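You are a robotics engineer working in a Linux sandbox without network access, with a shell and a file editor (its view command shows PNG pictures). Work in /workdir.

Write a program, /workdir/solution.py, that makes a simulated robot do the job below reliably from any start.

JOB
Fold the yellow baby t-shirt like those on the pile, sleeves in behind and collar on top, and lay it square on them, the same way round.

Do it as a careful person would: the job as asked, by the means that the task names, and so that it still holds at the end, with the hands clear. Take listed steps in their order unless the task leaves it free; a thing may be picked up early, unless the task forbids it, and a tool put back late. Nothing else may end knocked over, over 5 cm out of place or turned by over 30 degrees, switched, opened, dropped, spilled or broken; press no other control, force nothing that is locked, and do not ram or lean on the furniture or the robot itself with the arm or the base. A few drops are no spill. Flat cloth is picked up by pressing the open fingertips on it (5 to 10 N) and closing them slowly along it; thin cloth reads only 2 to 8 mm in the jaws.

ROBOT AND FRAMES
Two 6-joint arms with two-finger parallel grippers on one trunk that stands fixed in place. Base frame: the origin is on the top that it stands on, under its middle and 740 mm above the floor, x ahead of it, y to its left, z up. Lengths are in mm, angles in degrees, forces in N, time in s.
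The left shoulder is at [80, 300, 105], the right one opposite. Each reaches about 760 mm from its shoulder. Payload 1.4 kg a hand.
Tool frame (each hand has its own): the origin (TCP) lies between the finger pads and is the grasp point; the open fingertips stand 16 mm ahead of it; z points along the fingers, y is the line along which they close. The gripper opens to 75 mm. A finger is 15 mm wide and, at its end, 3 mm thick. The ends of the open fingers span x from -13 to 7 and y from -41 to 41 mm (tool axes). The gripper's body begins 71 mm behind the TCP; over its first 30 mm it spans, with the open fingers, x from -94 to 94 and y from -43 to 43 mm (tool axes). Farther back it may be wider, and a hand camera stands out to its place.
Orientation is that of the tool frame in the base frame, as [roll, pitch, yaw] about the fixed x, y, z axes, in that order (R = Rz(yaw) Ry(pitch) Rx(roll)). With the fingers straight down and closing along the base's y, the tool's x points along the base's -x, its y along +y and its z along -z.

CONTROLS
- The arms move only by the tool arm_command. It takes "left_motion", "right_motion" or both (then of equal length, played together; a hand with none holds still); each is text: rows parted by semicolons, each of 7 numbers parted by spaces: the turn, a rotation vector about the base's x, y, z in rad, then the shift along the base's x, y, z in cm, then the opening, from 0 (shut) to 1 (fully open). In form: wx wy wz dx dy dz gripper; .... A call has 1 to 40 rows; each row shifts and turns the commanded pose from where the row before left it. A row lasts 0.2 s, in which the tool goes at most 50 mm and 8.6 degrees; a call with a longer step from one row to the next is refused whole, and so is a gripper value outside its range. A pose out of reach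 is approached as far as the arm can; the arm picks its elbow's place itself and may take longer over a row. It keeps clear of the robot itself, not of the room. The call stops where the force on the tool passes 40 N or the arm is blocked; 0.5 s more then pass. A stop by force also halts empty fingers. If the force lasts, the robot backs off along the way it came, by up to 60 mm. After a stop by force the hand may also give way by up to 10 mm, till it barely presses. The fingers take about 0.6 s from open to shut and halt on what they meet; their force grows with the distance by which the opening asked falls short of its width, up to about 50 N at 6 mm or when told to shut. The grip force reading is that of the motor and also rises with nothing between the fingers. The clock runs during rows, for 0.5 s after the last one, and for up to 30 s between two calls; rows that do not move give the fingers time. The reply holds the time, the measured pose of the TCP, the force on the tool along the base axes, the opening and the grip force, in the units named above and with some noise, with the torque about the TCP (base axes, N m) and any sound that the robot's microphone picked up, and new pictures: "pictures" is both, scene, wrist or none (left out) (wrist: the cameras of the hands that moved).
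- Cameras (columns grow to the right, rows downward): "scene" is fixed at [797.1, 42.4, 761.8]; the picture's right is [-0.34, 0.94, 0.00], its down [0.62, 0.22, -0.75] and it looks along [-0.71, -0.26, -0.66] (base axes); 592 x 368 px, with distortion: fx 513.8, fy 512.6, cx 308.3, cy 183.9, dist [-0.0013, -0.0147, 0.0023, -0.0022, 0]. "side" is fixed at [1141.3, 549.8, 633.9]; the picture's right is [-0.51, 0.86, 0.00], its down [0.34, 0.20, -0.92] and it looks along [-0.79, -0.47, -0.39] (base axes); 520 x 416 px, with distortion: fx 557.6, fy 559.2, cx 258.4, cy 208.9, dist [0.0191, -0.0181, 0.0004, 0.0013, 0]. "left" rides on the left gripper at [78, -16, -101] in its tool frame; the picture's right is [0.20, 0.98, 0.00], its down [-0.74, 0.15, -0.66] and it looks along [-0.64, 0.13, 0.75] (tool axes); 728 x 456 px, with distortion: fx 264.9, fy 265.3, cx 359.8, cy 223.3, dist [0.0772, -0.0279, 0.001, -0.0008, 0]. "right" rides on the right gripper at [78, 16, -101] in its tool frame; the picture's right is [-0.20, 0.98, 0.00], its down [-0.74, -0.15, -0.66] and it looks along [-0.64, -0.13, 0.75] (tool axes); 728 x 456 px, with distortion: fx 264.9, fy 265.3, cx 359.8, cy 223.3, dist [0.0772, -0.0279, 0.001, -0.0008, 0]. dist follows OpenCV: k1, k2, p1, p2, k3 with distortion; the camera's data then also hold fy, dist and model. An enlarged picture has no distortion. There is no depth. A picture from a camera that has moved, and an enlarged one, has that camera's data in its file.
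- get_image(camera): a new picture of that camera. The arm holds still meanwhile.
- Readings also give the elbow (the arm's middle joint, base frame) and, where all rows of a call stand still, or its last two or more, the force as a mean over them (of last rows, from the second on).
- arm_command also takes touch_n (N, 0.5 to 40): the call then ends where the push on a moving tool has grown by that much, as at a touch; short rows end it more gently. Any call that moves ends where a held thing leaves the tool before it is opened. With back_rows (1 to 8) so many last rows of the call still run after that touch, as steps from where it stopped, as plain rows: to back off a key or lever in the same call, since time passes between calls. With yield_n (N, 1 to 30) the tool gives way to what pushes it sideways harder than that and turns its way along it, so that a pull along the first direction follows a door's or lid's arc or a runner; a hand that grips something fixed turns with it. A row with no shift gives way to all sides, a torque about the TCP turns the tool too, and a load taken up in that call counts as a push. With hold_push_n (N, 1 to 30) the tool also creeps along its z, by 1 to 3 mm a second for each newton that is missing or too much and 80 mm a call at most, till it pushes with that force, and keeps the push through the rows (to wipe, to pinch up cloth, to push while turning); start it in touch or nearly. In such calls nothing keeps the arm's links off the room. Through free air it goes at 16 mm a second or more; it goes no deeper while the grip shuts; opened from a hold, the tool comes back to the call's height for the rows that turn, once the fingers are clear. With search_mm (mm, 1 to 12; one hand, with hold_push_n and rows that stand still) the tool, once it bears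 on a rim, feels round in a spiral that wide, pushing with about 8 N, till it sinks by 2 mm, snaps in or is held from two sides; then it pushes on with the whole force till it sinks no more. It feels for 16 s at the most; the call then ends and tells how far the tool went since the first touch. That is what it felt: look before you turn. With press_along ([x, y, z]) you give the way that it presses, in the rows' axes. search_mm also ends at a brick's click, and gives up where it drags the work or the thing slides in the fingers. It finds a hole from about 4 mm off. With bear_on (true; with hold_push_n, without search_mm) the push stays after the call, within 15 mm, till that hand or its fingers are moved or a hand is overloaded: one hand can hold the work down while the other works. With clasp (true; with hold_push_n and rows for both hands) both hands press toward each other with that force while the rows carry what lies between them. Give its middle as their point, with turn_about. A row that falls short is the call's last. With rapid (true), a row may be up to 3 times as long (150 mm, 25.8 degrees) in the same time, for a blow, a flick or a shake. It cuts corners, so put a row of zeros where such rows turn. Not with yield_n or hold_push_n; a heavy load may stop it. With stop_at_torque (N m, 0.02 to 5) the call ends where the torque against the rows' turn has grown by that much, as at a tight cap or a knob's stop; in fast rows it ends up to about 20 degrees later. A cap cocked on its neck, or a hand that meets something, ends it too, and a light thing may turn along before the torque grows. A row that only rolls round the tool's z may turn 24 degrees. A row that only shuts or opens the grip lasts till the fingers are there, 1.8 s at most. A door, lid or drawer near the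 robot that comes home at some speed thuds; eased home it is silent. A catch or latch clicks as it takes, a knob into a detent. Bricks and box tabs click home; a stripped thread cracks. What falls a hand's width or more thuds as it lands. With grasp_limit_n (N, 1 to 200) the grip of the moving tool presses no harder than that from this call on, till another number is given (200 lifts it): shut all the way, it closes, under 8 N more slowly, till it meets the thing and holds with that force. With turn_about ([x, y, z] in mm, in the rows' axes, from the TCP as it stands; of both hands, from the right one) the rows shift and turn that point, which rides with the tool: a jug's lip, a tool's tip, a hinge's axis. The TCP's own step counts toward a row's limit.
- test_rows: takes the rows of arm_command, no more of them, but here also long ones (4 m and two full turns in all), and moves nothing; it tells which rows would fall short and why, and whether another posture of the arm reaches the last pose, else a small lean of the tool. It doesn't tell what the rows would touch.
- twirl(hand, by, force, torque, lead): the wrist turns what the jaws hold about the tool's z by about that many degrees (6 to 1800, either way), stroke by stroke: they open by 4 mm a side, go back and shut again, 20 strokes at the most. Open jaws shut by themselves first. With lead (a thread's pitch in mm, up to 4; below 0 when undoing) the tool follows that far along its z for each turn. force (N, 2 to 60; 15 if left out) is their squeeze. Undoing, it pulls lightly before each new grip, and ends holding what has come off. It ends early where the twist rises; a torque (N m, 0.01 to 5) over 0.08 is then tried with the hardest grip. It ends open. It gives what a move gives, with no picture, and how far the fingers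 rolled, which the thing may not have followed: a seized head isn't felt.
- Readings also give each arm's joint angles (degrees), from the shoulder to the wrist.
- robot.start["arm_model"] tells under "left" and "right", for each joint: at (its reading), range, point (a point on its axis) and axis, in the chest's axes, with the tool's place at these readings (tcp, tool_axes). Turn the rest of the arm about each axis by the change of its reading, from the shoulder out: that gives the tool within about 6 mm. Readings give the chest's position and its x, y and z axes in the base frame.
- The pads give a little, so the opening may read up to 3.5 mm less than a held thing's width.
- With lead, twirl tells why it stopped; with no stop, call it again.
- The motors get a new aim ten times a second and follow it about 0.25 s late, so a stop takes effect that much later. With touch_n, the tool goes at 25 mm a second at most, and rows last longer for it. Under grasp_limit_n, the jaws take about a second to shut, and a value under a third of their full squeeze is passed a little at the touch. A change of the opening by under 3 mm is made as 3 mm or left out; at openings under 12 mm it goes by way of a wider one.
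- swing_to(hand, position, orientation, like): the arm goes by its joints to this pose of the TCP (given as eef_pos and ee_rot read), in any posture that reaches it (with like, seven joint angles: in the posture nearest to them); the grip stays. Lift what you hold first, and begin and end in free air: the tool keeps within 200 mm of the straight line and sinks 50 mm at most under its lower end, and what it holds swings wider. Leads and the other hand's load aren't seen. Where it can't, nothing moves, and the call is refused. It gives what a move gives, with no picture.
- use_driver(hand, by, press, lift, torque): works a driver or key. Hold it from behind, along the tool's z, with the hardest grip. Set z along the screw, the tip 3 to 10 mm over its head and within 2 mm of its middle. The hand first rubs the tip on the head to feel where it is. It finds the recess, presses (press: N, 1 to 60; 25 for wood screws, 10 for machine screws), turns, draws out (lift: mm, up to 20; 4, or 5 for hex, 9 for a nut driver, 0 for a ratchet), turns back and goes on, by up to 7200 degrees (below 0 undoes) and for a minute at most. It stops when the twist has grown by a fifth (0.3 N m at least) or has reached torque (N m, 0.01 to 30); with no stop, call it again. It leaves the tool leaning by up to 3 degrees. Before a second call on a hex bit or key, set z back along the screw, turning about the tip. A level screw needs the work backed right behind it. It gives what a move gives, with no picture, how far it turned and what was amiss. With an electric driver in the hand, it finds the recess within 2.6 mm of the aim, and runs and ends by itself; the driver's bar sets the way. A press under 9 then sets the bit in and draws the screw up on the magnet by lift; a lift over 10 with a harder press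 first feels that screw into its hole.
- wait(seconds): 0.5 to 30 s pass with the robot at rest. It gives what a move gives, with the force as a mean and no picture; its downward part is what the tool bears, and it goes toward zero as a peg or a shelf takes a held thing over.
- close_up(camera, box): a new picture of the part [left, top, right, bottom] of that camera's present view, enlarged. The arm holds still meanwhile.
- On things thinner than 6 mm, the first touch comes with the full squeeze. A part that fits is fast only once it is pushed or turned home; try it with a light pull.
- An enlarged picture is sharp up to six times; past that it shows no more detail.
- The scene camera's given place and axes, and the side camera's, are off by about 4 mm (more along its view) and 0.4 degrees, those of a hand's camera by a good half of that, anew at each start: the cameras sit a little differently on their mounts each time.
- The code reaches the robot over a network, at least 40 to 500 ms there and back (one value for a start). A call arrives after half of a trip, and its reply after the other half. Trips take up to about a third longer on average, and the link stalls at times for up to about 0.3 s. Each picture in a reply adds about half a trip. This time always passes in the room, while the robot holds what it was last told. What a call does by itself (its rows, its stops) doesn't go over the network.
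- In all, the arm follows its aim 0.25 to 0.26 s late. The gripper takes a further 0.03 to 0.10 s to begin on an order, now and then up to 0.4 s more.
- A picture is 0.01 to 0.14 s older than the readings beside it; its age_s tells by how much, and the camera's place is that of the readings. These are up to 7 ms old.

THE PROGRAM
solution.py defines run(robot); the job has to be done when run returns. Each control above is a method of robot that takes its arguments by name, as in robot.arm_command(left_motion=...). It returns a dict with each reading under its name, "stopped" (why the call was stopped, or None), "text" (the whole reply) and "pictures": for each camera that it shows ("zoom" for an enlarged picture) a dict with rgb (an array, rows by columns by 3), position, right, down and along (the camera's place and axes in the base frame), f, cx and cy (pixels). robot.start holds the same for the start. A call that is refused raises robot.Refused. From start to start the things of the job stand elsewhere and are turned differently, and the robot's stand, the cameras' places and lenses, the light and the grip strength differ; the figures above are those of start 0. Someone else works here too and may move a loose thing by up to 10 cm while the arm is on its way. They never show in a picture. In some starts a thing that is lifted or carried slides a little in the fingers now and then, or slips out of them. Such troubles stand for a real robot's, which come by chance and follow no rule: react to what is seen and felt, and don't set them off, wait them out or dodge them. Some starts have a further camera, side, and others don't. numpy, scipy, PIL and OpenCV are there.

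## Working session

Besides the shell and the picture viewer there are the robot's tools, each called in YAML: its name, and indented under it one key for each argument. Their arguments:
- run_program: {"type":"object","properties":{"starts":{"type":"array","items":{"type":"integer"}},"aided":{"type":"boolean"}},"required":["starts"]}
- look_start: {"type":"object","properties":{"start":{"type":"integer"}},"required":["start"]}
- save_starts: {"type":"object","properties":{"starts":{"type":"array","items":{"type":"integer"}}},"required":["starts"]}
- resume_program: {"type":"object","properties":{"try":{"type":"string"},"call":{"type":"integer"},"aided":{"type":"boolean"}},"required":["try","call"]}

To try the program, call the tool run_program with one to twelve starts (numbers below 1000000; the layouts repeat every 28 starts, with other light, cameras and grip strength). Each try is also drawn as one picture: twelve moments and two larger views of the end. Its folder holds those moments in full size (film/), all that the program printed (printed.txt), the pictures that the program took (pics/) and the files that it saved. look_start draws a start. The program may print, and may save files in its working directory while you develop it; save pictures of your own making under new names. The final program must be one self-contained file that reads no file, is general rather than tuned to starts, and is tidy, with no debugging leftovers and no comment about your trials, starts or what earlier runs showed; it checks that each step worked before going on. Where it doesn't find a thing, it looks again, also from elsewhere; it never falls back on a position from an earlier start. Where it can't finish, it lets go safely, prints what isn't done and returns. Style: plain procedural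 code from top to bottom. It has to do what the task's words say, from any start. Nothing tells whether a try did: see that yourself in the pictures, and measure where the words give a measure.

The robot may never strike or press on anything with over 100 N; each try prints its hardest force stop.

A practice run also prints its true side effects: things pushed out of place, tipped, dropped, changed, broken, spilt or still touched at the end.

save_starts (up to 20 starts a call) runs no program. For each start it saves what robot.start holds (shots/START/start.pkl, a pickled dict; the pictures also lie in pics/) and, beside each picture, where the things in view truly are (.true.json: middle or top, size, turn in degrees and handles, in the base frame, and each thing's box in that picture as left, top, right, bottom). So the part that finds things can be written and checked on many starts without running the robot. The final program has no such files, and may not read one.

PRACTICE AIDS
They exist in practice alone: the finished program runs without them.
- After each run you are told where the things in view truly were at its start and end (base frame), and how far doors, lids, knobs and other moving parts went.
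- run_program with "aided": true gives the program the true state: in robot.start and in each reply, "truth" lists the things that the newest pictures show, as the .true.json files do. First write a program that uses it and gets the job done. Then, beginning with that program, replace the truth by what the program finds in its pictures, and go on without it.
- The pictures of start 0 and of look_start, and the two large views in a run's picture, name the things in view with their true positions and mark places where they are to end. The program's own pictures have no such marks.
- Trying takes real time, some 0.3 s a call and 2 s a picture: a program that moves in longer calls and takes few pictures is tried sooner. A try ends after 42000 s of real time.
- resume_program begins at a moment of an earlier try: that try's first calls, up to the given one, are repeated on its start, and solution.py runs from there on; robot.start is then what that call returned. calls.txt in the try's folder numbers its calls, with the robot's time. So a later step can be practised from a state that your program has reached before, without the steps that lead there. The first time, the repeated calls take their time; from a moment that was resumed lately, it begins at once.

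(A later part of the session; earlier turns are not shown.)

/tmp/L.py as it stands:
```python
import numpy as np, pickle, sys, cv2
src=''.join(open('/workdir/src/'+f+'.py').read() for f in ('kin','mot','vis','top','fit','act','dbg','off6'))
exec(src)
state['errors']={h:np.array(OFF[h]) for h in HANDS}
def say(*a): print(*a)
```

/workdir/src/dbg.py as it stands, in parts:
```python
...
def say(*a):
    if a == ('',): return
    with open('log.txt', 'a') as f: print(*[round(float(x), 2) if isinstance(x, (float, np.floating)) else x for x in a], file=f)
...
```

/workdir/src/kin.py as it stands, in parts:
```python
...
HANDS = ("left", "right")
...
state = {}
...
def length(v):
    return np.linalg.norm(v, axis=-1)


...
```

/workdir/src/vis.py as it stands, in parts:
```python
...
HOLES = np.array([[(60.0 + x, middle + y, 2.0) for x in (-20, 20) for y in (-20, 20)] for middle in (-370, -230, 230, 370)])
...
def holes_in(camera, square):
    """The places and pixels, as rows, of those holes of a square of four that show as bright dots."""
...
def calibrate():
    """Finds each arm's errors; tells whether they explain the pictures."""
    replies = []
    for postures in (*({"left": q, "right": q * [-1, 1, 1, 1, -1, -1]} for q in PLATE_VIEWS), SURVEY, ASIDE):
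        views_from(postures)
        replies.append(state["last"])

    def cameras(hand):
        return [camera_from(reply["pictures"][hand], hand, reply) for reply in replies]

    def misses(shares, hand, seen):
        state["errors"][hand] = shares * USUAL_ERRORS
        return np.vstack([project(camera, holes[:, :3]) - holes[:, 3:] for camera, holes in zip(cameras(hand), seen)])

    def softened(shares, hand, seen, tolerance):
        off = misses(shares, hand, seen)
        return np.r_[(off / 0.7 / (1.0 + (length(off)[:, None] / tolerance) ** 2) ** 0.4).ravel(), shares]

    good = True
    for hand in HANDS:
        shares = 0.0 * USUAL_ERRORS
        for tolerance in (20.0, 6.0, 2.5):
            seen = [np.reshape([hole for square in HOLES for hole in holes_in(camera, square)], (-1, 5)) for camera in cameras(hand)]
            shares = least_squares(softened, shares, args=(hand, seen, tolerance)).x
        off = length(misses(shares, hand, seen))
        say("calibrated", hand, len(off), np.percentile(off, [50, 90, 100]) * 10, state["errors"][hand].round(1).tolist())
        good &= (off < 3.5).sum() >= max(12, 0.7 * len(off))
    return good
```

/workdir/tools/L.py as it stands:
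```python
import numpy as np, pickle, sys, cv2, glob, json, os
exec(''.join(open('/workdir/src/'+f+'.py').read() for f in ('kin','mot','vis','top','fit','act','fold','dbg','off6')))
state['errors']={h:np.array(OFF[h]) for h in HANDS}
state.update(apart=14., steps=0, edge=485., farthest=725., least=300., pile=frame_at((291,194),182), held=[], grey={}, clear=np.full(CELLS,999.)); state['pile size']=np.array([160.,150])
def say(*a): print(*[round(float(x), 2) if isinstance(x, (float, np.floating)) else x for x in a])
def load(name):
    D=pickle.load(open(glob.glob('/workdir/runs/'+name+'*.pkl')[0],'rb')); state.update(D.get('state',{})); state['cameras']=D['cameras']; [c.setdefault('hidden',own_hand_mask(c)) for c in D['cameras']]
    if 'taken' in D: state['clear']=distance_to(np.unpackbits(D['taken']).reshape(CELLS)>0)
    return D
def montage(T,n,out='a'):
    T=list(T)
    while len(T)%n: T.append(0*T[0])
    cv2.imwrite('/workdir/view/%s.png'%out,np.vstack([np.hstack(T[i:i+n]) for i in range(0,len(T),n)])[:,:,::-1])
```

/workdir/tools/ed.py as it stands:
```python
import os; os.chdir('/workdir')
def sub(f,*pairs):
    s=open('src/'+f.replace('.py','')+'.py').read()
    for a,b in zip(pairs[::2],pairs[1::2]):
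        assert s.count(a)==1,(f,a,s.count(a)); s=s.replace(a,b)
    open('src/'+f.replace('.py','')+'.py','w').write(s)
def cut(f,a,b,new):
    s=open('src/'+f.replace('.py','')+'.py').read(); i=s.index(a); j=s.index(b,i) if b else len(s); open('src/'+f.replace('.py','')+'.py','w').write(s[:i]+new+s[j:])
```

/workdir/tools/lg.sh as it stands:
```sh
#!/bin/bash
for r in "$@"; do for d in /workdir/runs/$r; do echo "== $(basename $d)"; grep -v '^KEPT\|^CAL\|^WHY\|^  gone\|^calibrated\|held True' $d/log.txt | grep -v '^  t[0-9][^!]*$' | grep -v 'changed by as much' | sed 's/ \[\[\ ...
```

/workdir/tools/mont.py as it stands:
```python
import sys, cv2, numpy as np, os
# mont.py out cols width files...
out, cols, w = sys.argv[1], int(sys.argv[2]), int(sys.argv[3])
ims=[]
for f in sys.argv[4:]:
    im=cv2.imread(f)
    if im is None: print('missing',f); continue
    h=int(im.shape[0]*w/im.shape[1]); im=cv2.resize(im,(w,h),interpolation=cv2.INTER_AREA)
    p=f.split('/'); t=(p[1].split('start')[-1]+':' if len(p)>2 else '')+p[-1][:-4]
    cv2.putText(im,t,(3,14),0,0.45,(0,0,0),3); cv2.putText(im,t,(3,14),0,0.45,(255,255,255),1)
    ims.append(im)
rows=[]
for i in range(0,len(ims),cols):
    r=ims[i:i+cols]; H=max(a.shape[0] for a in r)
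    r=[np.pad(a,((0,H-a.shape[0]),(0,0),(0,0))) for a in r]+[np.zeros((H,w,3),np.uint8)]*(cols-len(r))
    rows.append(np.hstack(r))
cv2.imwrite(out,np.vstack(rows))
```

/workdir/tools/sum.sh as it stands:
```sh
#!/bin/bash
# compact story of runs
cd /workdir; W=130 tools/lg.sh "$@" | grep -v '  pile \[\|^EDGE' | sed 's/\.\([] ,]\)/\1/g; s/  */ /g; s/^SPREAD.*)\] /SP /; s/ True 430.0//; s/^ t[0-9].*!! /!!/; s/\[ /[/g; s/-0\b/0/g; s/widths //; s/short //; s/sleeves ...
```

run_program:
  starts: [84,88,91,94,95,96,98,101,105,107,110,111]
  aided: true

```text
start 84: the program ran to its end; ended at 859 s after 336 calls; force stops 72, the hardest at 80 N; side effects: none; picture: runs/068_start84/film.png
truly, at the start (base frame, mm): baby t-shirt middle [244.0, -260.0, 28.0], its own corners (two of the hem, then the upper outer ends) [[265.0, -237.0, 1.0], [231.0, -218.0, 1.0], [189.0, -289.0, 1.0], [299.0, -176.0, 24.0]], the middle of its top edge [310.0, -307.0, 8.0], 25% lying open; folded baby t-shirt middle [265.0, 149.0, 30.0], turned 90.0 degrees; folded baby t-shirt middle [269.0, 146.0, 10.0], turned 87.0 degrees
truly, at the end (base frame, mm): baby t-shirt middle [258.0, -267.0, 15.0], its own corners (two of the hem, then the upper outer ends) [[265.0, -237.0, 1.0], [230.0, -222.0, 1.0], [188.0, -289.0, 1.0], [326.0, -191.0, 1.0]], the middle of its top edge [302.0, -307.0, 5.0], 34% lying open; folded baby t-shirt middle [265.0, 149.0, 30.0], turned 90.0 degrees
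Not done: practice time is up

start 88: the program ran to its end; ended at 666 s after 217 calls; force stops 0; side effects: none; picture: runs/068_start88/film.png
truly, at the start (base frame, mm): baby t-shirt middle [229.0, -179.0, 28.0], its own corners (two of the hem, then the upper outer ends) [[258.0, -170.0, 1.0], [240.0, -137.0, 1.0], [167.0, -174.0, 1.0], [320.0, -138.0, 24.0]], the middle of its top edge [259.0, -254.0, 8.0], 25% lying open; folded baby t-shirt middle [232.0, 225.0, 30.0], turned 95.0 degrees; folded baby t-shirt middle [236.0, 223.0, 10.0], turned 93.0 degrees
truly, at the end (base frame, mm): baby t-shirt middle [301.0, -171.0, 15.0], its own corners (two of the hem, then the upper outer ends) [[324.0, 24.0, 26.0], [330.0, -95.0, 2.0], [331.0, -339.0, 6.0], [204.0, -193.0, 6.0]], the middle of its top edge [330.0, -283.0, 5.0], 40% lying open
Not done: practice time is up

start 91: the program ran to its end; ended at 700 s after 236 calls; force stops 0; side effects: none; picture: runs/068_start91/film.png
truly, at the start (base frame, mm): baby t-shirt middle [222.0, -182.0, 28.0], its own corners (two of the hem, then the upper outer ends) [[193.0, -193.0, 1.0], [214.0, -225.0, 1.0], [284.0, -182.0, 1.0], [135.0, -231.0, 24.0]], the middle of its top edge [185.0, -110.0, 8.0], 25% lying open; shallow wash basket middle [421.0, 227.0, 28.0], turned -82.0 degrees; folded baby t-shirt middle [125.0, -557.0, 30.0], turned -89.0 degrees; folded baby t-shirt middle [121.0, -555.0, 10.0], turned -91.0 degrees
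truly, at the end (base frame, mm): baby t-shirt middle [127.0, -582.0, 51.0], its own corners (two of the hem, then the upper outer ends) [[202.0, -554.0, 38.0], [184.0, -654.0, 28.0], [158.0, -602.0, 50.0], [159.0, -594.0, 47.0]], the middle of its top edge [212.0, -586.0, 24.0], 29% lying open
Not done: practice time is up

start 94: the program ran to its end; ended at 479 s after 159 calls; force stops 0; side effects: none; picture: runs/068_start94/film.png
truly, at the start (base frame, mm): baby t-shirt middle [198.0, -125.0, 28.0], its own corners (two of the hem, then the upper outer ends) [[227.0, -113.0, 1.0], [205.0, -81.0, 1.0], [137.0, -127.0, 1.0], [284.0, -73.0, 24.0]], the middle of its top edge [238.0, -196.0, 8.0], 25% lying open; folded baby t-shirt middle [223.0, 217.0, 30.0], turned 90.0 degrees; folded baby t-shirt middle [226.0, 215.0, 10.0], turned 88.0 degrees
truly, at the end (base frame, mm): baby t-shirt middle [232.0, 225.0, 53.0], its own corners (two of the hem, then the upper outer ends) [[154.0, 167.0, 47.0], [172.0, 263.0, 52.0], [176.0, 264.0, 53.0], [203.0, 237.0, 45.0]], the middle of its top edge [137.0, 222.0, 42.0], 31% lying open
The t-shirt lies folded on the pile.

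start 95: the program ran to its end; ended at 305 s after 98 calls; force stops 0; side effects: none; picture: runs/068_start95/film.png
truly, at the start (base frame, mm): baby t-shirt middle [274.0, -42.0, 28.0], its own corners (two of the hem, then the upper outer ends) [[299.0, -23.0, 1.0], [270.0, 2.0, 1.0], [214.0, -59.0, 1.0], [345.0, 29.0, 24.0]], the middle of its top edge [329.0, -101.0, 8.0], 25% lying open; folded baby t-shirt middle [244.0, 263.0, 30.0], turned 98.0 degrees; folded baby t-shirt middle [248.0, 261.0, 10.0], turned 95.0 degrees
truly, at the end (base frame, mm): baby t-shirt middle [260.0, 273.0, 56.0], its own corners (two of the hem, then the upper outer ends) [[199.0, 208.0, 51.0], [185.0, 323.0, 50.0], [221.0, 351.0, 54.0], [264.0, 219.0, 53.0]], the middle of its top edge [167.0, 257.0, 46.0], 26% lying open
The t-shirt lies folded on the pile.

start 96: the program ran to its end; ended at 664 s after 200 calls; force stops 0; side effects: none; picture: runs/068_start96/film.png
truly, at the start (base frame, mm): baby t-shirt middle [194.0, -146.0, 28.0], its own corners (two of the hem, then the upper outer ends) [[225.0, -142.0, 1.0], [212.0, -106.0, 1.0], [134.0, -131.0, 1.0], [290.0, -119.0, 24.0]], the middle of its top edge [213.0, -225.0, 8.0], 25% lying open; folded baby t-shirt middle [224.0, 141.0, 30.0], turned 90.0 degrees; folded baby t-shirt middle [227.0, 138.0, 10.0], turned 88.0 degrees
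truly, at the end (base frame, mm): baby t-shirt middle [268.0, -79.0, 7.0], its own corners (two of the hem, then the upper outer ends) [[189.0, -183.0, 2.0], [178.0, 13.0, 2.0], [332.0, 84.0, 1.0], [343.0, -221.0, 1.0]], the middle of its top edge [407.0, -77.0, 2.0], 75% lying open
Not done: practice time is up

start 98: the program ran to its end; ended at 729 s after 257 calls; force stops 0; side effects: none; picture: runs/068_start98/film.png
truly, at the start (base frame, mm): baby t-shirt middle [211.0, -153.0, 28.0], its own corners (two of the hem, then the upper outer ends) [[189.0, -175.0, 1.0], [222.0, -195.0, 1.0], [266.0, -125.0, 1.0], [153.0, -235.0, 24.0]], the middle of its top edge [146.0, -104.0, 8.0], 25% lying open; shallow wash basket middle [395.0, 307.0, 28.0], turned -76.0 degrees; folded baby t-shirt middle [186.0, -504.0, 30.0], turned -82.0 degrees; folded baby t-shirt middle [182.0, -502.0, 10.0], turned -85.0 degrees
truly, at the end (base frame, mm): baby t-shirt middle [348.0, -75.0, 8.0], its own corners (two of the hem, then the upper outer ends) [[172.0, -173.0, 9.0], [174.0, -18.0, 15.0], [407.0, 3.0, 33.0], [402.0, -192.0, 1.0]], the middle of its top edge [506.0, -66.0, 2.0], 70% lying open
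Not done: practice time is up

start 101: the program ran to its end; ended at 628 s after 202 calls; force stops 0; side effects: none; picture: runs/068_start101/film.png
truly, at the start (base frame, mm): baby t-shirt middle [277.0, -228.0, 28.0], its own corners (two of the hem, then the upper outer ends) [[294.0, -202.0, 1.0], [259.0, -188.0, 1.0], [228.0, -264.0, 1.0], [319.0, -137.0, 24.0]], the middle of its top edge [350.0, -264.0, 8.0], 25% lying open; folded baby t-shirt middle [270.0, 141.0, 30.0], turned 95.0 degrees; folded baby t-shirt middle [274.0, 139.0, 10.0], turned 92.0 degrees
truly, at the end (base frame, mm): baby t-shirt middle [284.0, 155.0, 55.0], its own corners (two of the hem, then the upper outer ends) [[216.0, 88.0, 50.0], [230.0, 217.0, 54.0], [271.0, 226.0, 56.0], [235.0, 137.0, 57.0]], the middle of its top edge [191.0, 170.0, 42.0], 29% lying open; folded baby t-shirt middle [273.0, 151.0, 30.0], turned 85.0 degrees
The t-shirt lies folded on the pile.

start 105: the program ran to its end; ended at 311 s after 119 calls; force stops 0; side effects: none; picture: runs/068_start105/film.png
truly, at the start (base frame, mm): baby t-shirt middle [288.0, -178.0, 28.0], its own corners (two of the hem, then the upper outer ends) [[306.0, -153.0, 1.0], [271.0, -138.0, 1.0], [237.0, -214.0, 1.0], [333.0, -89.0, 24.0]], the middle of its top edge [359.0, -218.0, 8.0], 25% lying open; folded baby t-shirt middle [306.0, 208.0, 30.0], turned 90.0 degrees; folded baby t-shirt middle [310.0, 206.0, 10.0], turned 88.0 degrees
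truly, at the end (base frame, mm): baby t-shirt middle [324.0, 210.0, 55.0], its own corners (two of the hem, then the upper outer ends) [[259.0, 142.0, 45.0], [261.0, 276.0, 53.0], [326.0, 285.0, 65.0], [287.0, 220.0, 45.0]], the middle of its top edge [230.0, 201.0, 42.0], 29% lying open
The t-shirt lies folded on the pile.

start 107: the program ran to its end; ended at 560 s after 197 calls; force stops 0; side effects: none; picture: runs/068_start107/film.png
truly, at the start (base frame, mm): baby t-shirt middle [191.0, -113.0, 28.0], its own corners (two of the hem, then the upper outer ends) [[165.0, -131.0, 1.0], [194.0, -156.0, 1.0], [250.0, -96.0, 1.0], [119.0, -182.0, 24.0]], the middle of its top edge [137.0, -52.0, 8.0], 25% lying open; shallow wash basket middle [423.0, 254.0, 28.0], turned -84.0 degrees; folded baby t-shirt middle [100.0, -519.0, 30.0], turned -91.0 degrees; folded baby t-shirt middle [96.0, -516.0, 10.0], turned -93.0 degrees
truly, at the end (base frame, mm): baby t-shirt middle [109.0, -528.0, 52.0], its own corners (two of the hem, then the upper outer ends) [[179.0, -465.0, 39.0], [175.0, -585.0, 25.0], [139.0, -589.0, 52.0], [153.0, -527.0, 49.0]], the middle of its top edge [184.0, -542.0, 21.0], 27% lying open
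The t-shirt lies folded on the pile.

start 110: the program ran to its end; ended at 274 s after 103 calls; force stops 0; side effects: none; picture: runs/068_start110/film.png
truly, at the start (base frame, mm): baby t-shirt middle [232.0, -226.0, 28.0], its own corners (two of the hem, then the upper outer ends) [[259.0, -211.0, 1.0], [234.0, -182.0, 1.0], [171.0, -236.0, 1.0], [311.0, -164.0, 24.0]], the middle of its top edge [280.0, -291.0, 8.0], 25% lying open; folded baby t-shirt middle [328.0, 161.0, 30.0], turned 92.0 degrees; folded baby t-shirt middle [331.0, 159.0, 10.0], turned 89.0 degrees
truly, at the end (base frame, mm): baby t-shirt middle [351.0, 163.0, 59.0], its own corners (two of the hem, then the upper outer ends) [[277.0, 115.0, 47.0], [297.0, 209.0, 49.0], [329.0, 223.0, 67.0], [335.0, 174.0, 46.0]], the middle of its top edge [265.0, 158.0, 42.0], 26% lying open; folded baby t-shirt middle [328.0, 161.0, 30.0], turned 92.0 degrees
The t-shirt lies folded on the pile.

start 111: the program ran to its end; ended at 302 s after 121 calls; force stops 0; side effects: none; picture: runs/068_start111/film.png
truly, at the start (base frame, mm): baby t-shirt middle [275.0, -105.0, 28.0], its own corners (two of the hem, then the upper outer ends) [[306.0, -98.0, 1.0], [288.0, -63.0, 1.0], [214.0, -99.0, 1.0], [368.0, -67.0, 24.0]], the middle of its top edge [304.0, -181.0, 8.0], 25% lying open; folded baby t-shirt middle [252.0, 256.0, 30.0], turned 95.0 degrees; folded baby t-shirt middle [256.0, 254.0, 10.0], turned 93.0 degrees
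truly, at the end (base frame, mm): baby t-shirt middle [271.0, 264.0, 54.0], its own corners (two of the hem, then the upper outer ends) [[204.0, 217.0, 44.0], [185.0, 326.0, 43.0], [205.0, 285.0, 47.0], [276.0, 231.0, 52.0]], the middle of its top edge [188.0, 223.0, 45.0], 28% lying open
The t-shirt lies folded on the pile.
```

```bash
cd /workdir; python3 tools/ac.py '068*'; grep -n '!!' runs/068_start84/log.txt | head -8 | cut -c1-420; grep -v '^  t' runs/068_start84/log.txt | head -24 | cut -c1-200
```

```text
13
211:  t366.0 real1618 n3 r [ 309 -346   67] lag[0 0 0] F[ 0  0 -2] w44.4/0 | l [ 244 -172   51] lag[0 0 0] F[-2  6 -1] w44.2/0  !! left hand out of reach, approached as far as the arm can: row 3 (row 3: joint 4 at its end (1 is at the shoulder); short by 11.0 mm and 0.0 degrees)
216:  t372.5 real1660 n3 r [ 310 -351   96] lag[0 0 0] F[ 1  0 -1] w44.4/0 | l [ 244 -173   66] lag[0 0 0] F[ 0  3 -2] w44.2/0  !! left hand out of reach, approached as far as the arm can: row 3 (row 3: joint 4 at its end (1 is at the shoulder); short by 20.0 mm and 0.0 degrees)
calibrated left 61 [ 4.  9. 30.] [0.3, 0.2, 0.4, -2.4, -0.8, 2.3, -7.8, -0.6, -0.9, -0.1, 0.1, -0.0, 4.9, 1.2, -9.4]
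calibrated right 21 [ 18. 116. 158.] [-0.4, -5.3, 2.3, 3.1, -0.8, 3.8, 25.4, -5.2, 17.5, 0.3, 0.2, -0.2, 3.8, 10.0, -0.0]
EDGE [np.float64(498.0), np.float64(463.0)]
  pile [268. 149.] -179.66 [162. 152.]
SPREAD [(array([ 243., -169.]), 84)] 0 True 430.0
KEPT top01_spread t 57.8 area 20402 cost 16 [[[265, -237, 1], [231, -218, 1], [189, -289, 1], [299, -176, 24]], [310, -307, 8], 88]
  gone [36  0] 2848 3024
MISSED right
MISSED right
MISSED right
  pile [269. 149.] -179.56 [163. 152.]
SPREAD [(array([ 312., -356.]), 100)] 0 True 430.0
KEPT top02_spread t 86.5 area 25342 cost 19 [[[265, -236, 1], [232, -217, 1], [189, -289, 1], [313, -183, 1]], [309, -309, 6], 62]
  gone [24 30] 680 1112
MISSED right
MISSED right
MISSED right
  pile [268. 149.] -179.22 [163. 152.]
SPREAD [(array([ 250., -166.]), 82)] 0 True 430.0
KEPT top03_spread t 115.5 area 27351 cost 15 [[[265, -236, 1], [232, -217, 1], [189, -289, 1], [324, -189, 1]], [306, -308, 6], 50]
  gone [12 -6] 1030 1045
MISSED right
MISSED right
MISSED right
```

View /workdir/view/a.png

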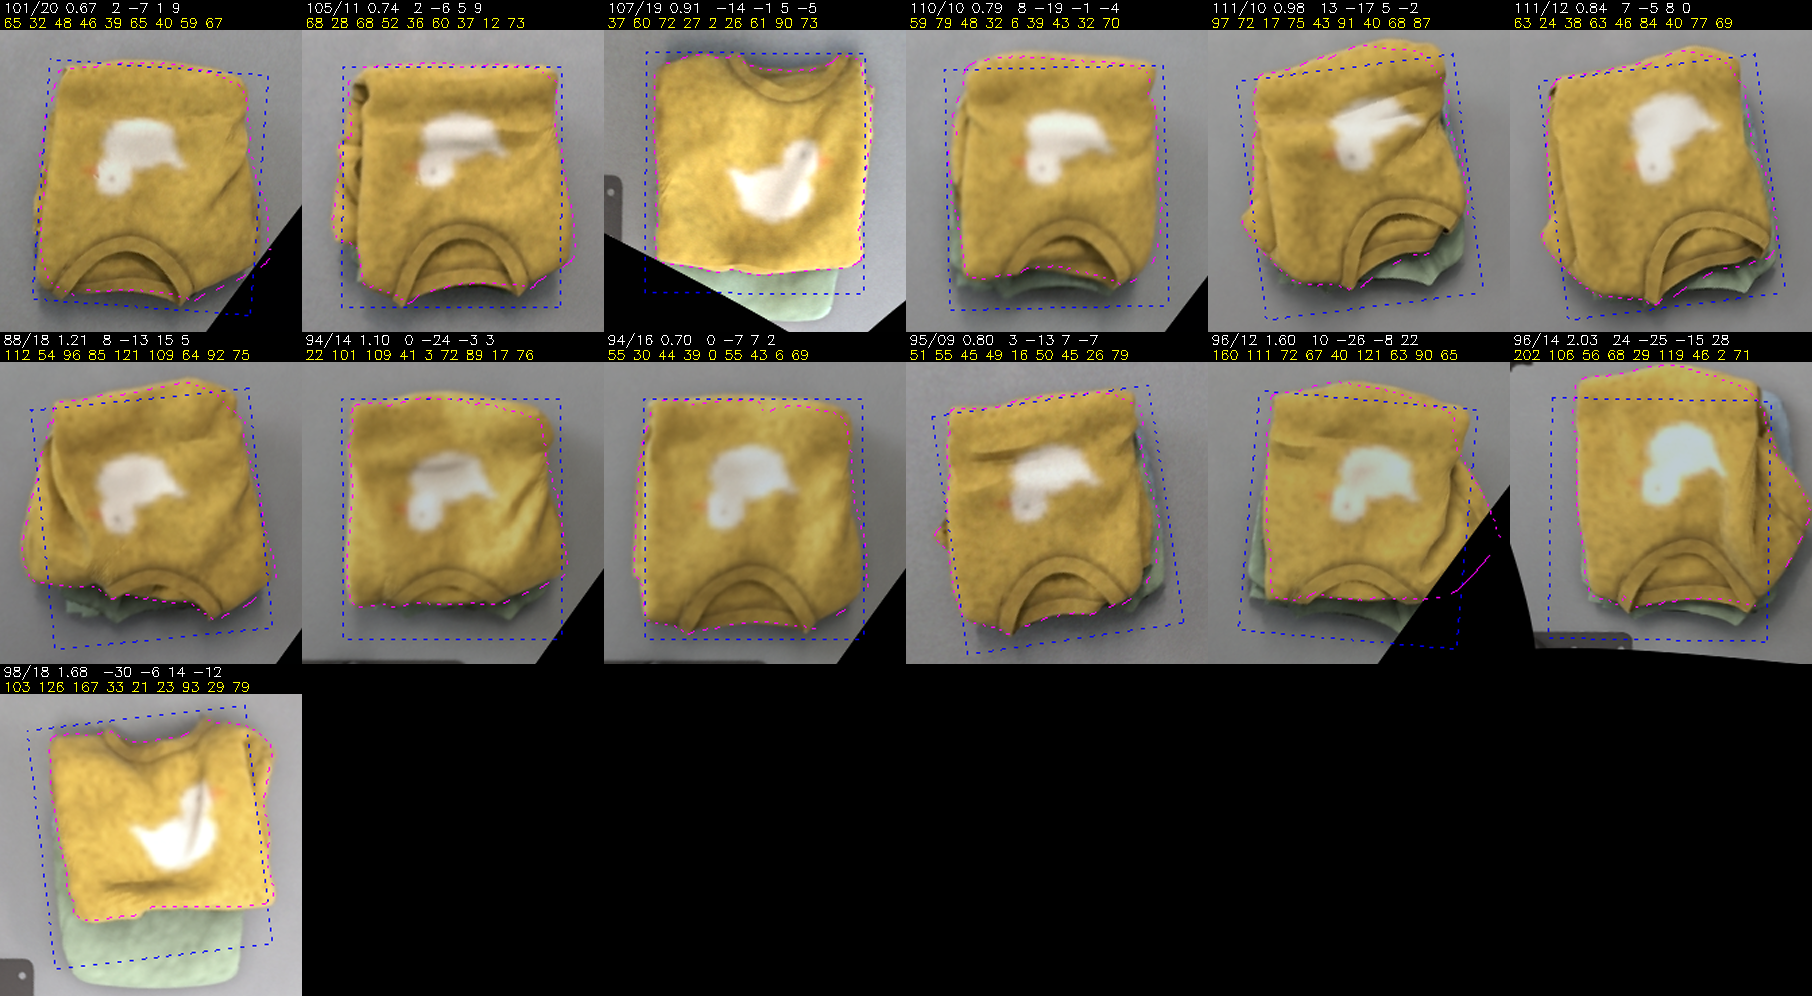

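```bash
cd /workdir; grep -h calibrated runs/068*/log.txt | cut -c12-150; cat tools/recal.py; ls runs/068_start84/pics | head -30 | tr '\n' ' '; python3 tools/mont.py view/a.png 4 480 $(ls runs/068_start84/pics/*right.png | head -13 | tail -12)
```

```text
left 66 [ 6. 12. 19.] [-0.7, 0.4, 0.4, 1.5, 2.4, 4.4, 8.5, -4.9, -5.8, -0.1, -0.0, 0.0, 0.4, 0.4, -3.4]
right 60 [ 6. 15. 25.] [0.5, 0.6, -0.1, 2.1, -1.2, 2.7, 9.4, -1.8, -5.5, 0.2, -0.1, -0.0, -0.0, 1.8, -5.8]
left 63 [ 8. 16. 21.] [-0.5, 0.1, 0.7, 2.3, 3.1, -0.8, 13.2, -4.4, -5.1, 0.1, 0.1, -0.0, 1.0, 1.8, -5.2]
right 59 [ 6. 10. 43.] [0.7, 0.1, 0.8, -1.6, -2.3, -2.6, -2.4, 3.4, -1.4, 0.1, -0.1, -0.0, 1.9, 1.1, -7.6]
left 25 [  8. 352. 371.] [-0.3, 0.7, 1.7, -6.9, -0.9, 0.8, -23.9, 1.8, 2.9, -1.4, 0.3, -0.2, 7.1, 6.7, -12.1]
right 57 [ 6. 14. 26.] [-0.2, 0.9, 0.3, 0.1, 1.7, 3.6, 3.5, -5.6, -4.4, -0.3, 0.1, 0.0, -0.6, -0.4, -2.1]
left 51 [10. 24. 82.] [-0.1, 0.2, 1.3, -7.9, -0.2, 1.2, -26.7, 1.6, 5.0, -0.2, -0.1, -0.0, 4.7, 0.7, -5.6]
right 54 [ 7. 10. 20.] [-0.2, 0.8, 0.7, -0.2, 1.5, 3.4, 3.8, -5.3, -2.7, -0.5, 0.1, 0.1, -0.9, -2.0, -2.2]
left 63 [ 6. 21. 28.] [-0.0, 0.1, 0.3, 5.3, 0.9, -2.0, 22.0, -1.0, -8.8, -0.2, -0.1, 0.0, -0.8, -1.2, -5.7]
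right 61 [ 7. 20. 26.] [0.3, 0.2, -0.1, 3.2, -1.4, -0.1, 13.4, 2.5, -5.8, -0.2, -0.2, 0.0, -2.1, -1.6, -1.4]
left 64 [ 4. 12. 24.] [0.5, 0.3, -0.2, 1.0, -1.4, -0.8, 3.4, 2.0, -5.2, -0.0, 0.1, 0.0, -2.2, -1.7, 0.1]
right 51 [ 5.  6. 18.] [0.1, 1.0, 0.6, -0.6, -0.7, 2.1, 2.4, -1.2, -2.2, -0.0, 0.2, -0.0, -2.7, 0.4, -2.5]
left 61 [ 4.  9. 30.] [0.3, 0.2, 0.4, -2.4, -0.8, 2.3, -7.8, -0.6, -0.9, -0.1, 0.1, -0.0, 4.9, 1.2, -9.4]
right 21 [ 18. 116. 158.] [-0.4, -5.3, 2.3, 3.1, -0.8, 3.8, 25.4, -5.2, 17.5, 0.3, 0.2, -0.2, 3.8, 10.0, -0.0]
left 63 [ 4. 11. 26.] [-0.0, 0.4, -0.3, 1.2, 1.1, 1.6, 4.0, -3.0, -4.9, -0.3, 0.1, 0.0, 1.0, -0.6, -7.0]
right 62 [ 5. 15. 24.] [-0.0, 0.9, 0.1, 3.8, 0.6, 1.3, 17.2, -1.9, -6.3, 0.1, 0.0, -0.0, -0.7, 1.2, -4.6]
left 55 [ 5. 12. 15.] [0.3, 0.4, 0.1, -1.6, -0.7, -4.7, -5.4, 4.3, -3.1, 0.2, -0.1, -0.0, -1.5, 0.1, -5.1]
right 60 [ 4. 12. 33.] [0.5, 0.1, 0.6, 0.8, -1.4, -4.8, 6.5, 4.0, -2.2, -0.2, -0.1, -0.0, 4.6, 0.5, -8.8]
left 60 [ 5. 13. 23.] [-0.1, 0.8, -0.2, 2.9, 0.9, 1.8, 11.9, -1.3, -6.2, 0.2, -0.0, 0.0, -1.3, -0.8, -1.4]
right 56 [ 5. 16. 40.] [0.2, 0.5, 0.3, -2.2, -1.1, -1.3, -7.1, 2.7, -1.0, 0.2, -0.0, 0.0, -0.8, -0.8, -2.3]
left 66 [ 7. 14. 24.] [0.1, 0.5, 0.6, 2.4, -0.4, -1.4, 13.0, 2.3, -6.5, -0.1, 0.1, 0.0, 0.0, -0.4, -4.9]
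right 56 [ 6. 12. 16.] [0.2, 0.7, 0.3, 1.6, -0.3, 0.6, 9.0, -1.6, -5.6, -0.1, 0.1, 0.0, 0.6, 0.2, -7.8]
left 55 [ 6. 20. 38.] [0.1, 0.7, 0.8, -3.7, -0.6, 0.7, -10.6, 2.7, -1.4, -0.2, 0.2, -0.0, -2.1, 2.3, 0.1]
right 56 [ 5. 14. 34.] [0.3, 0.2, 0.4, 1.5, -0.8, -0.7, 8.5, 0.8, -4.5, -0.5, -0.2, -0.0, -2.4, 0.2, -6.1]
left 43 [ 5. 12. 21.] [-0.2, -0.4, 0.6, -4.7, 0.5, -0.2, -17.1, 2.0, 1.4, -0.2, 0.1, -0.0, -4.4, 2.5, 2.0]
right 46 [ 6. 16. 22.] [-0.3, 1.2, 1.0, -5.9, 0.9, 4.9, -18.8, -4.0, 3.3, -0.1, -0.1, 0.0, -2.6, 0.7, -3.4]
# replays the calibration of runs from their saved pictures
exec(open('/workdir/tools/L.py').read())
import multiprocessing as mp
S=pickle.load(open('/workdir/shots/0/start.pkl','rb'))
def reply_of(d,n):
    r=dict(pictures={})
    for h in HANDS:
        j=json.load(open('%s/pics/%03d_%s.json'%(d,n,h))); j['rgb']=cv2.imread('%s/pics/%03d_%s.png'%(d,n,h))[:,:,::-1].copy()
        p0,R0=reading(h,S); c0=S['pictures'][h]; A0=camera_from(c0)['axes']; A=camera_from(j)['axes']
        T=A.T@A0; r[h+'_eef_pos']=np.array(j['position'])-T@(c0['position']-p0); r[h+'_ee_rot']=Rotation.from_matrix(T@R0).as_euler('xyz',degrees=True); r[h+'_width']=0.0; r['pictures'][h]=j
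    return r
def numbers(d): return sorted(int(os.path.basename(f)[:-9]) for f in glob.glob(d+'/pics/*_left.png'))
def job(d):
    global views_from, say
    N=iter(numbers(d)[1:]); out=[]
    def views_from(g): state['last']=reply_of(d,next(N))
    say=lambda *a: out.append(' '.join(str(round(x,2) if isinstance(x,float) else x) for x in a[2:4]))
    state['errors']={h:np.zeros(15) for h in HANDS}
    ok=calibrate(); new={h:e.copy() for h,e in state['errors'].items()}
    F=sorted(glob.glob(d+'/top*fold_side.pkl'))[:1] or sorted(glob.glob(d+'/top*hem.pkl'))[2:3]
    if F:
        D=load(F[0][14:-4]); n=[n for n in numbers(d)[12:] if (cv2.imread('%s/pics/%03d_left.png'%(d,n))[:,:,::-1]==D['cameras'][1]['rgb']).all()][0]
        for E in (state['errors'],new):
            state['errors']=E; M=[]
            for c in cameras_in(reply_of(d,n)): c['hidden']=own_hand_mask(c); M.append(largest(cloth_in(c,4.0)[0]))
            fr=frame_at(points_of(M[0]).mean(0),0); e=lambda m:np.r_[extent(m,fr,0,0)[0],extent(m,fr,1,-110),extent(m,fr,1,0)]
            out[-1]+=' %s'%(e(M[0])-e(M[1]))
    return d[14:],ok,[' '.join(out)]
if __name__=='__main__':
    for d,ok,out in mp.Pool(2).map(job,sorted(sum((glob.glob('/workdir/runs/'+a) for a in sys.argv[1:]),[]))):
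        for o in out: print(d,ok,o)
000_left.json 000_left.png 000_right.json 000_right.png 000_scene.json 000_scene.png 000_side.json 000_side.png 001_left.json 001_left.png 001_right.json 001_right.png 002_left.json 002_left.png 002_right.json 002_right.png 003_left.json 003_left.png 003_right.json 003_right.png 005_left.json 005_left.png 005_right.json 005_right.png 006_left.json 006_left.png 006_right.json 006_right.png 008_left.json 008_left.png 
```

View /workdir/view/a.png

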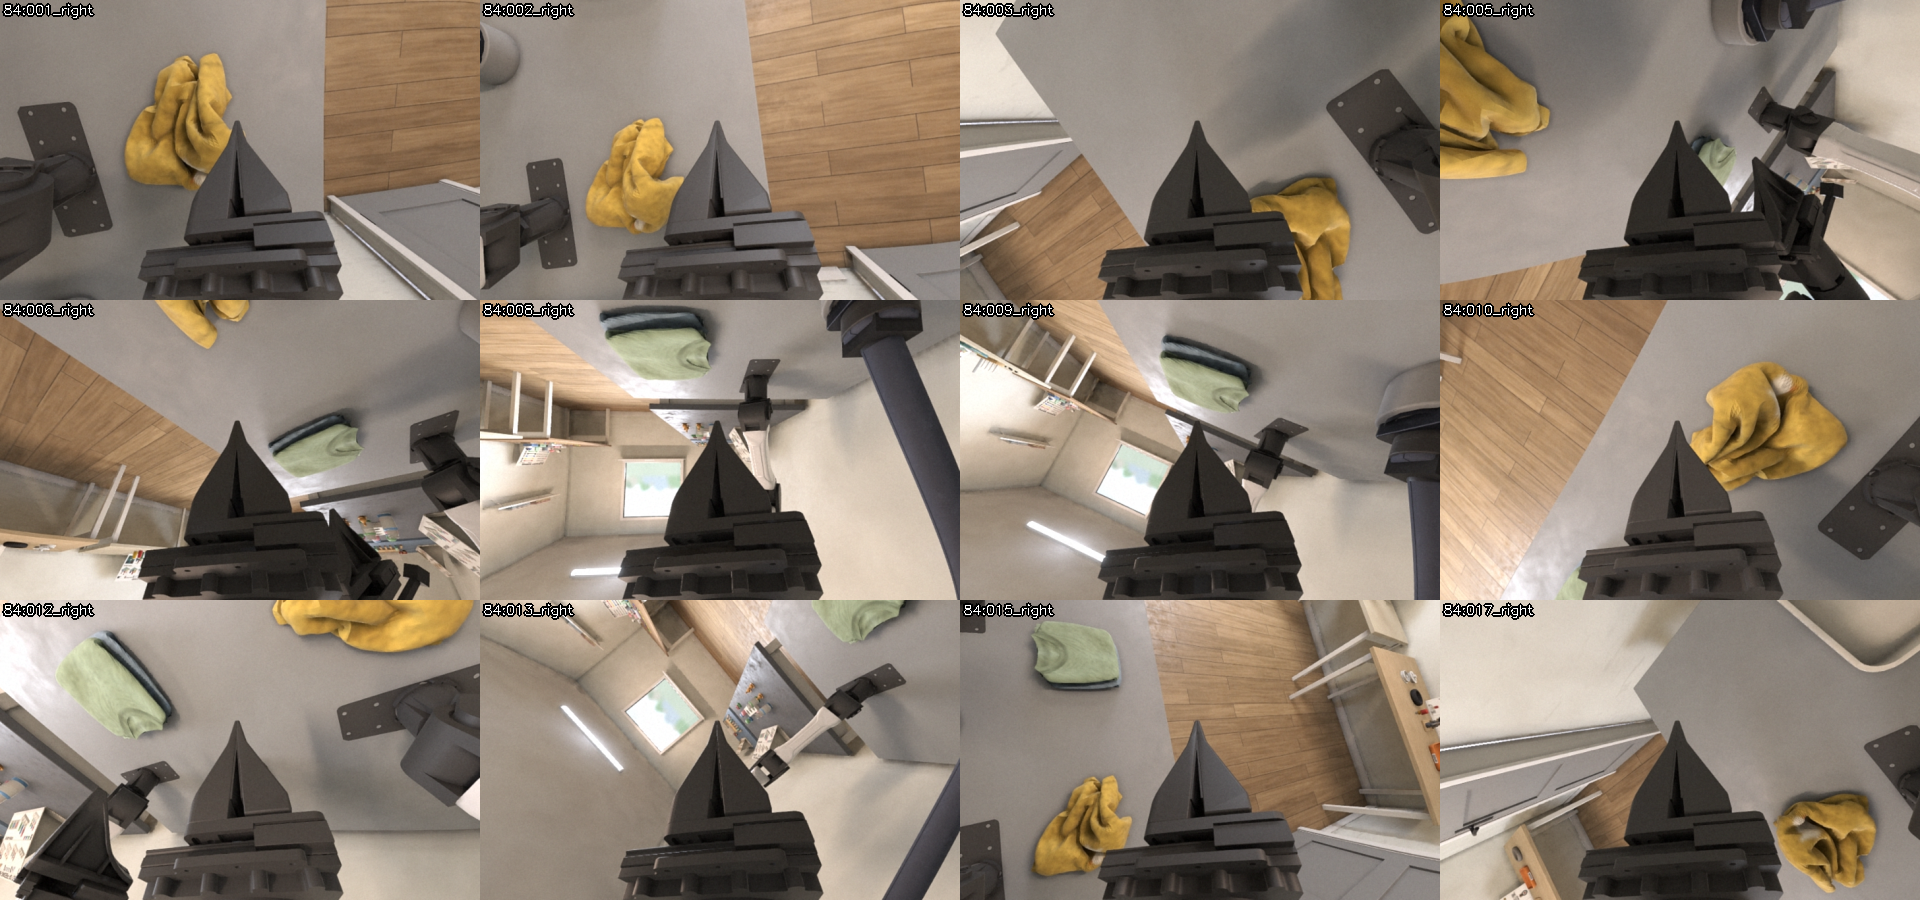

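```bash
cd /workdir; cat > /tmp/e.py <<'EOF'
exec(open('/workdir/tools/ed.py').read())
cut('vis','    good = True\n',None,'''    good = True
    for hand in HANDS:
        fits = []
        for pitch, roll in itertools.product((0.0, -1.3, 1.3), (0.0, -1.2, 1.2)):
            shares = np.r_[0.0, 0.0, 0.0, pitch, 0.0, roll, pitch, np.zeros(8)]
            for tolerance in (20.0, 8.0, 4.0, 2.5):
                seen = [np.reshape([hole for square in HOLES for hole in holes_in(camera, square)], (-1, 5)) for camera in cameras(hand)]
                shares = least_squares(softened, shares, args=(hand, seen, tolerance), max_nfev=25).x
            close = length(misses(shares, hand, seen)) < 3.0
            fits.append((close.sum(), close.mean(), state["errors"][hand]))
            if close.sum() >= 42 and close.mean() > 0.9:
                break
        count, share, state["errors"][hand] = max(fits, key=lambda fit: fit[:2])
        say("calibrated", hand, [int(fit[0]) for fit in fits], share, state["errors"][hand].round(1).tolist())
        good &= count >= 28 and share > 0.8
    return good
''')
s=open('tools/recal.py').read().replace("a[2:4]","a[2:5 if os.environ.get('V') else 4]");open('tools/recal.py','w').write(s)
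EOF
python3 /tmp/e.py; time V=1 python3 tools/recal.py 068_start84 068_start107 068_start98 2>&1 | cut -c1-400
```

```text
068_start107 True [37, 37, 37, 37, 37, 37, 37, 37, 37] 1.0 [-0.1, 0.6, 1.0, -7.7, -0.2, 1.2, -26.7, 2.0, 5.6, -0.1, -0.1, -0.0, 4.2, 1.1, -4.9] [57] 1.0 [-0.2, 0.9, 0.3, 0.1, 1.7, 3.6, 3.5, -5.6, -4.5, -0.3, 0.1, 0.0, -0.6, -0.4, -2.1] [ 0. -3.  4. -2. -1.] [ 3. -2.  3. -1. -2.]
068_start84 True [60] 0.98 [0.3, 0.2, 0.4, -2.4, -0.8, 2.3, -7.8, -0.6, -0.9, -0.1, 0.1, -0.0, 4.8, 1.2, -9.4] [23, 63] 1.0 [0.5, 0.9, -0.1, 4.7, -0.7, 1.9, 20.9, -2.7, -6.9, 0.1, -0.1, 0.0, 0.3, 0.3, -4.4]
068_start98 True [43] 1.0 [-0.1, -0.4, 0.6, -4.7, 0.5, -0.2, -17.1, 2.0, 1.4, -0.2, 0.1, -0.0, -4.4, 2.5, 2.1] [46] 1.0 [-0.3, 1.2, 0.9, -5.8, 0.9, 4.9, -18.8, -4.0, 3.2, -0.1, -0.1, 0.0, -2.6, 0.7, -3.3] [-1. -1.  1. -3.  0.] [-1. -1.  1. -3.  0.]
real	0m29.525s
user	0m44.288s
sys	0m3.524s
```

```bash
cd /workdir; (python3 tools/recal.py '068*' '066*' '061*' > /tmp/recal.txt 2>&1 &) ; C=4200 tools/sum.sh 068_start88 068_start91 068_start96
```

```text
== 068_start88
SP 0; held False;SP 0;MISSED right;MISSED right;MISSED right;SP 0;SP 296;MISSED right;MISSED right;MISSED right;SP 0;SP 0;SP 0;SP 0;SP 0;SP 300; span 337;SP 320; span 407;HEM [405 -94] -176 up direct 194; span 208; flat? [128 -24] 5 [221 237 237 236] [0 0 0 0 9] [151 166];HEM [129 -31] 3 direct 170; span 215; flat? [141 -16] -2 [244 244 240 240] [0 0 0 0 0] [191 164];SIDE 1.0 [rb, ls]; held [74 78 83 92]; held [71 74 80 89]; edges [139 -15] -2.3 [70 68 66 63 66 80 93] [121 122 120 121 153 162 138];SIDE -1.0 [lb, rs]; held [71 73 80 39]; edges [137 -20] -1.0 [70 68 67 64 64 78 90] [75 73 70 73 78 82 90];HALF 332.18;PACKET [297 -24] 0.54 [163 172] 163.47 0.87; pile now [235 227] -170.94 [0, 4605, 440];RESULT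 [8 -13 16 6] faults [113 55 97 85 121 109 65 93 76];PACKET [329 214] 171.19 [164 185] 153.47 0.83;SP 0 False 250.0;SP 198; span 204;SP 0;END 22 3441;
== 068_start91
SP 0;SP 0;SP 0;SP 0;SP 332; span 384;SP 297; span 289; flat? [291 -253] 99 [217 206 194 182] [32 38 17 27 12] [110 141];SP 366; span 397;SP 259; span 269;HEM [422 -76] 178 up direct 193; span 208; flat? [172 -120] 1 [246 242 237 232] [17 11 -16 -2 -11] [183 160];HEM [172 -117] -1 direct 195; span 216; flat? [181 -117] 1 [246 249 246 238] [10 4 -8 2 -11] [192 137];HEM [181 -113] 1 direct 197; span 217; flat? [178 -125] 2 [249 251 250 243] [4 -5 -8 -6 -12] [154 144];SP 363; span 374;SP 257; span 289;SP 354; span 399;SP 374 False 430.0; span 393;HEM [405 -139] 175 up direct 189; span 208; flat? [174 -119] 3 [238 243 240 239] [-14 -4 -15 2 4] [175 185];SLIDE [170 -135] [55 -100 235 -137]; edges [169 -137] 2.3 [122 128 126 124 156 193 140] [119 120 122 123 131 170 173];SIDE 1.0 [rb, ls]; held [75 88 97 105]; held [63 69 77 86]; edges [164 -139] 2.9 [75 78 77 75 71 67 77] [119 120 122 123 128 170 178];SLIDE [170 -20] [55 57 235 48]; edges [171 -25] -3.9 [78 81 80 79 76 80 89] [119 120 121 123 137 174 142];SIDE -1.0 [lb, rs]; held [80 85 91 92]; held [76 79 85 87]; edges [165 -36] -1.9 [78 81 80 79 76 77 84] [73 74 76 76 75 79 83];HALF 332.58;PACKET [335 -44] 0.24 [160 167] 160.32 0.93;RESULT [-191 199 -496 515] faults [3679 2066 88 49 1389 72 79 167 87];PACKET [398 -77] 167.48 [171 171] 155.49 0.9;END 24 3537;
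== 068_start96
SP 0;SP 387; span 398; flat? [402 -115] -174 [252 253 255 256] [74 92 81 89 65] [205 199];HEM [402 -113] -174 turn 203; span 213; flat? [293 23] -87 [255 255 254 253] [-8 -11 -11 -11 -9] [129 170];HEM [287 23] -87 direct 207; span 211; flat? [142 -116] 4 [251 250 248 246] [0 0 0 0 0] [153 175];SLIDE [120 -90] [25 106 25 -106]; edges [122 -94] -4.0 [125 125 127 128 140 163 163] [127 125 125 124 127 166 177];SIDE 1.0 [rb, ls]; held [74 75 89 78]; edges [120 -99] -2.6 [76 76 80 81 80 79 78] [127 125 124 124 132 168 177];SLIDE [120 -20] [55 56 235 60]; edges [126 -38] 2.9 [78 80 82 83 82 81 79] [127 126 125 124 141 187 176];SLIDE [120 -20] [55 60 235 62]; edges [127 -37] 3.8 [77 79 82 84 82 81 78] [126 125 125 124 144 188 175];SIDE -1.0 [lb, rs]; held [55 74 77 77]; edges [124 -45] 5.4 [77 80 82 83 81 77 73] [71 68 64 57 56 79 89];HALF 330.74;PACKET [292 -26] 1.86 [154 161] 153.71 0.86; pile now [233 161] 172.12 [25329, 3978, 3674];RESULT [11 -27 -8 22] faults [160 112 73 67 40 121 63 91 66];PACKET [324 146] 179.75 [159 169] 143.71 0.87; pile now [204 161] 179.08 [25268, 1960, 3569];RESULT [24 -25 -16 28] faults [203 106 57 69 30 119 47 2 72];PACKET [313 150] -177.35 [175 169] 159.49 0.86;SP 0 False 250.0;SP 184; span 157;SP 0;SP 368; span 404;SP 401; held False; flat? [426 -156] 174 [254 253 250 287] [99 122 111 122 96] [203 191];HEM [426 -154] -179 turn 206; span 218; flat? [286 16] -92 [263 257 256 281] [38 39 43 39 38] [167 165];HEM [287 16] -88 direct 215; span 212;END 21 3481;
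```

```bash
cd /workdir; python3 tools/mont.py view/a.png 6 330 runs/068_start88/top*.png
```

```text
(no output)
```

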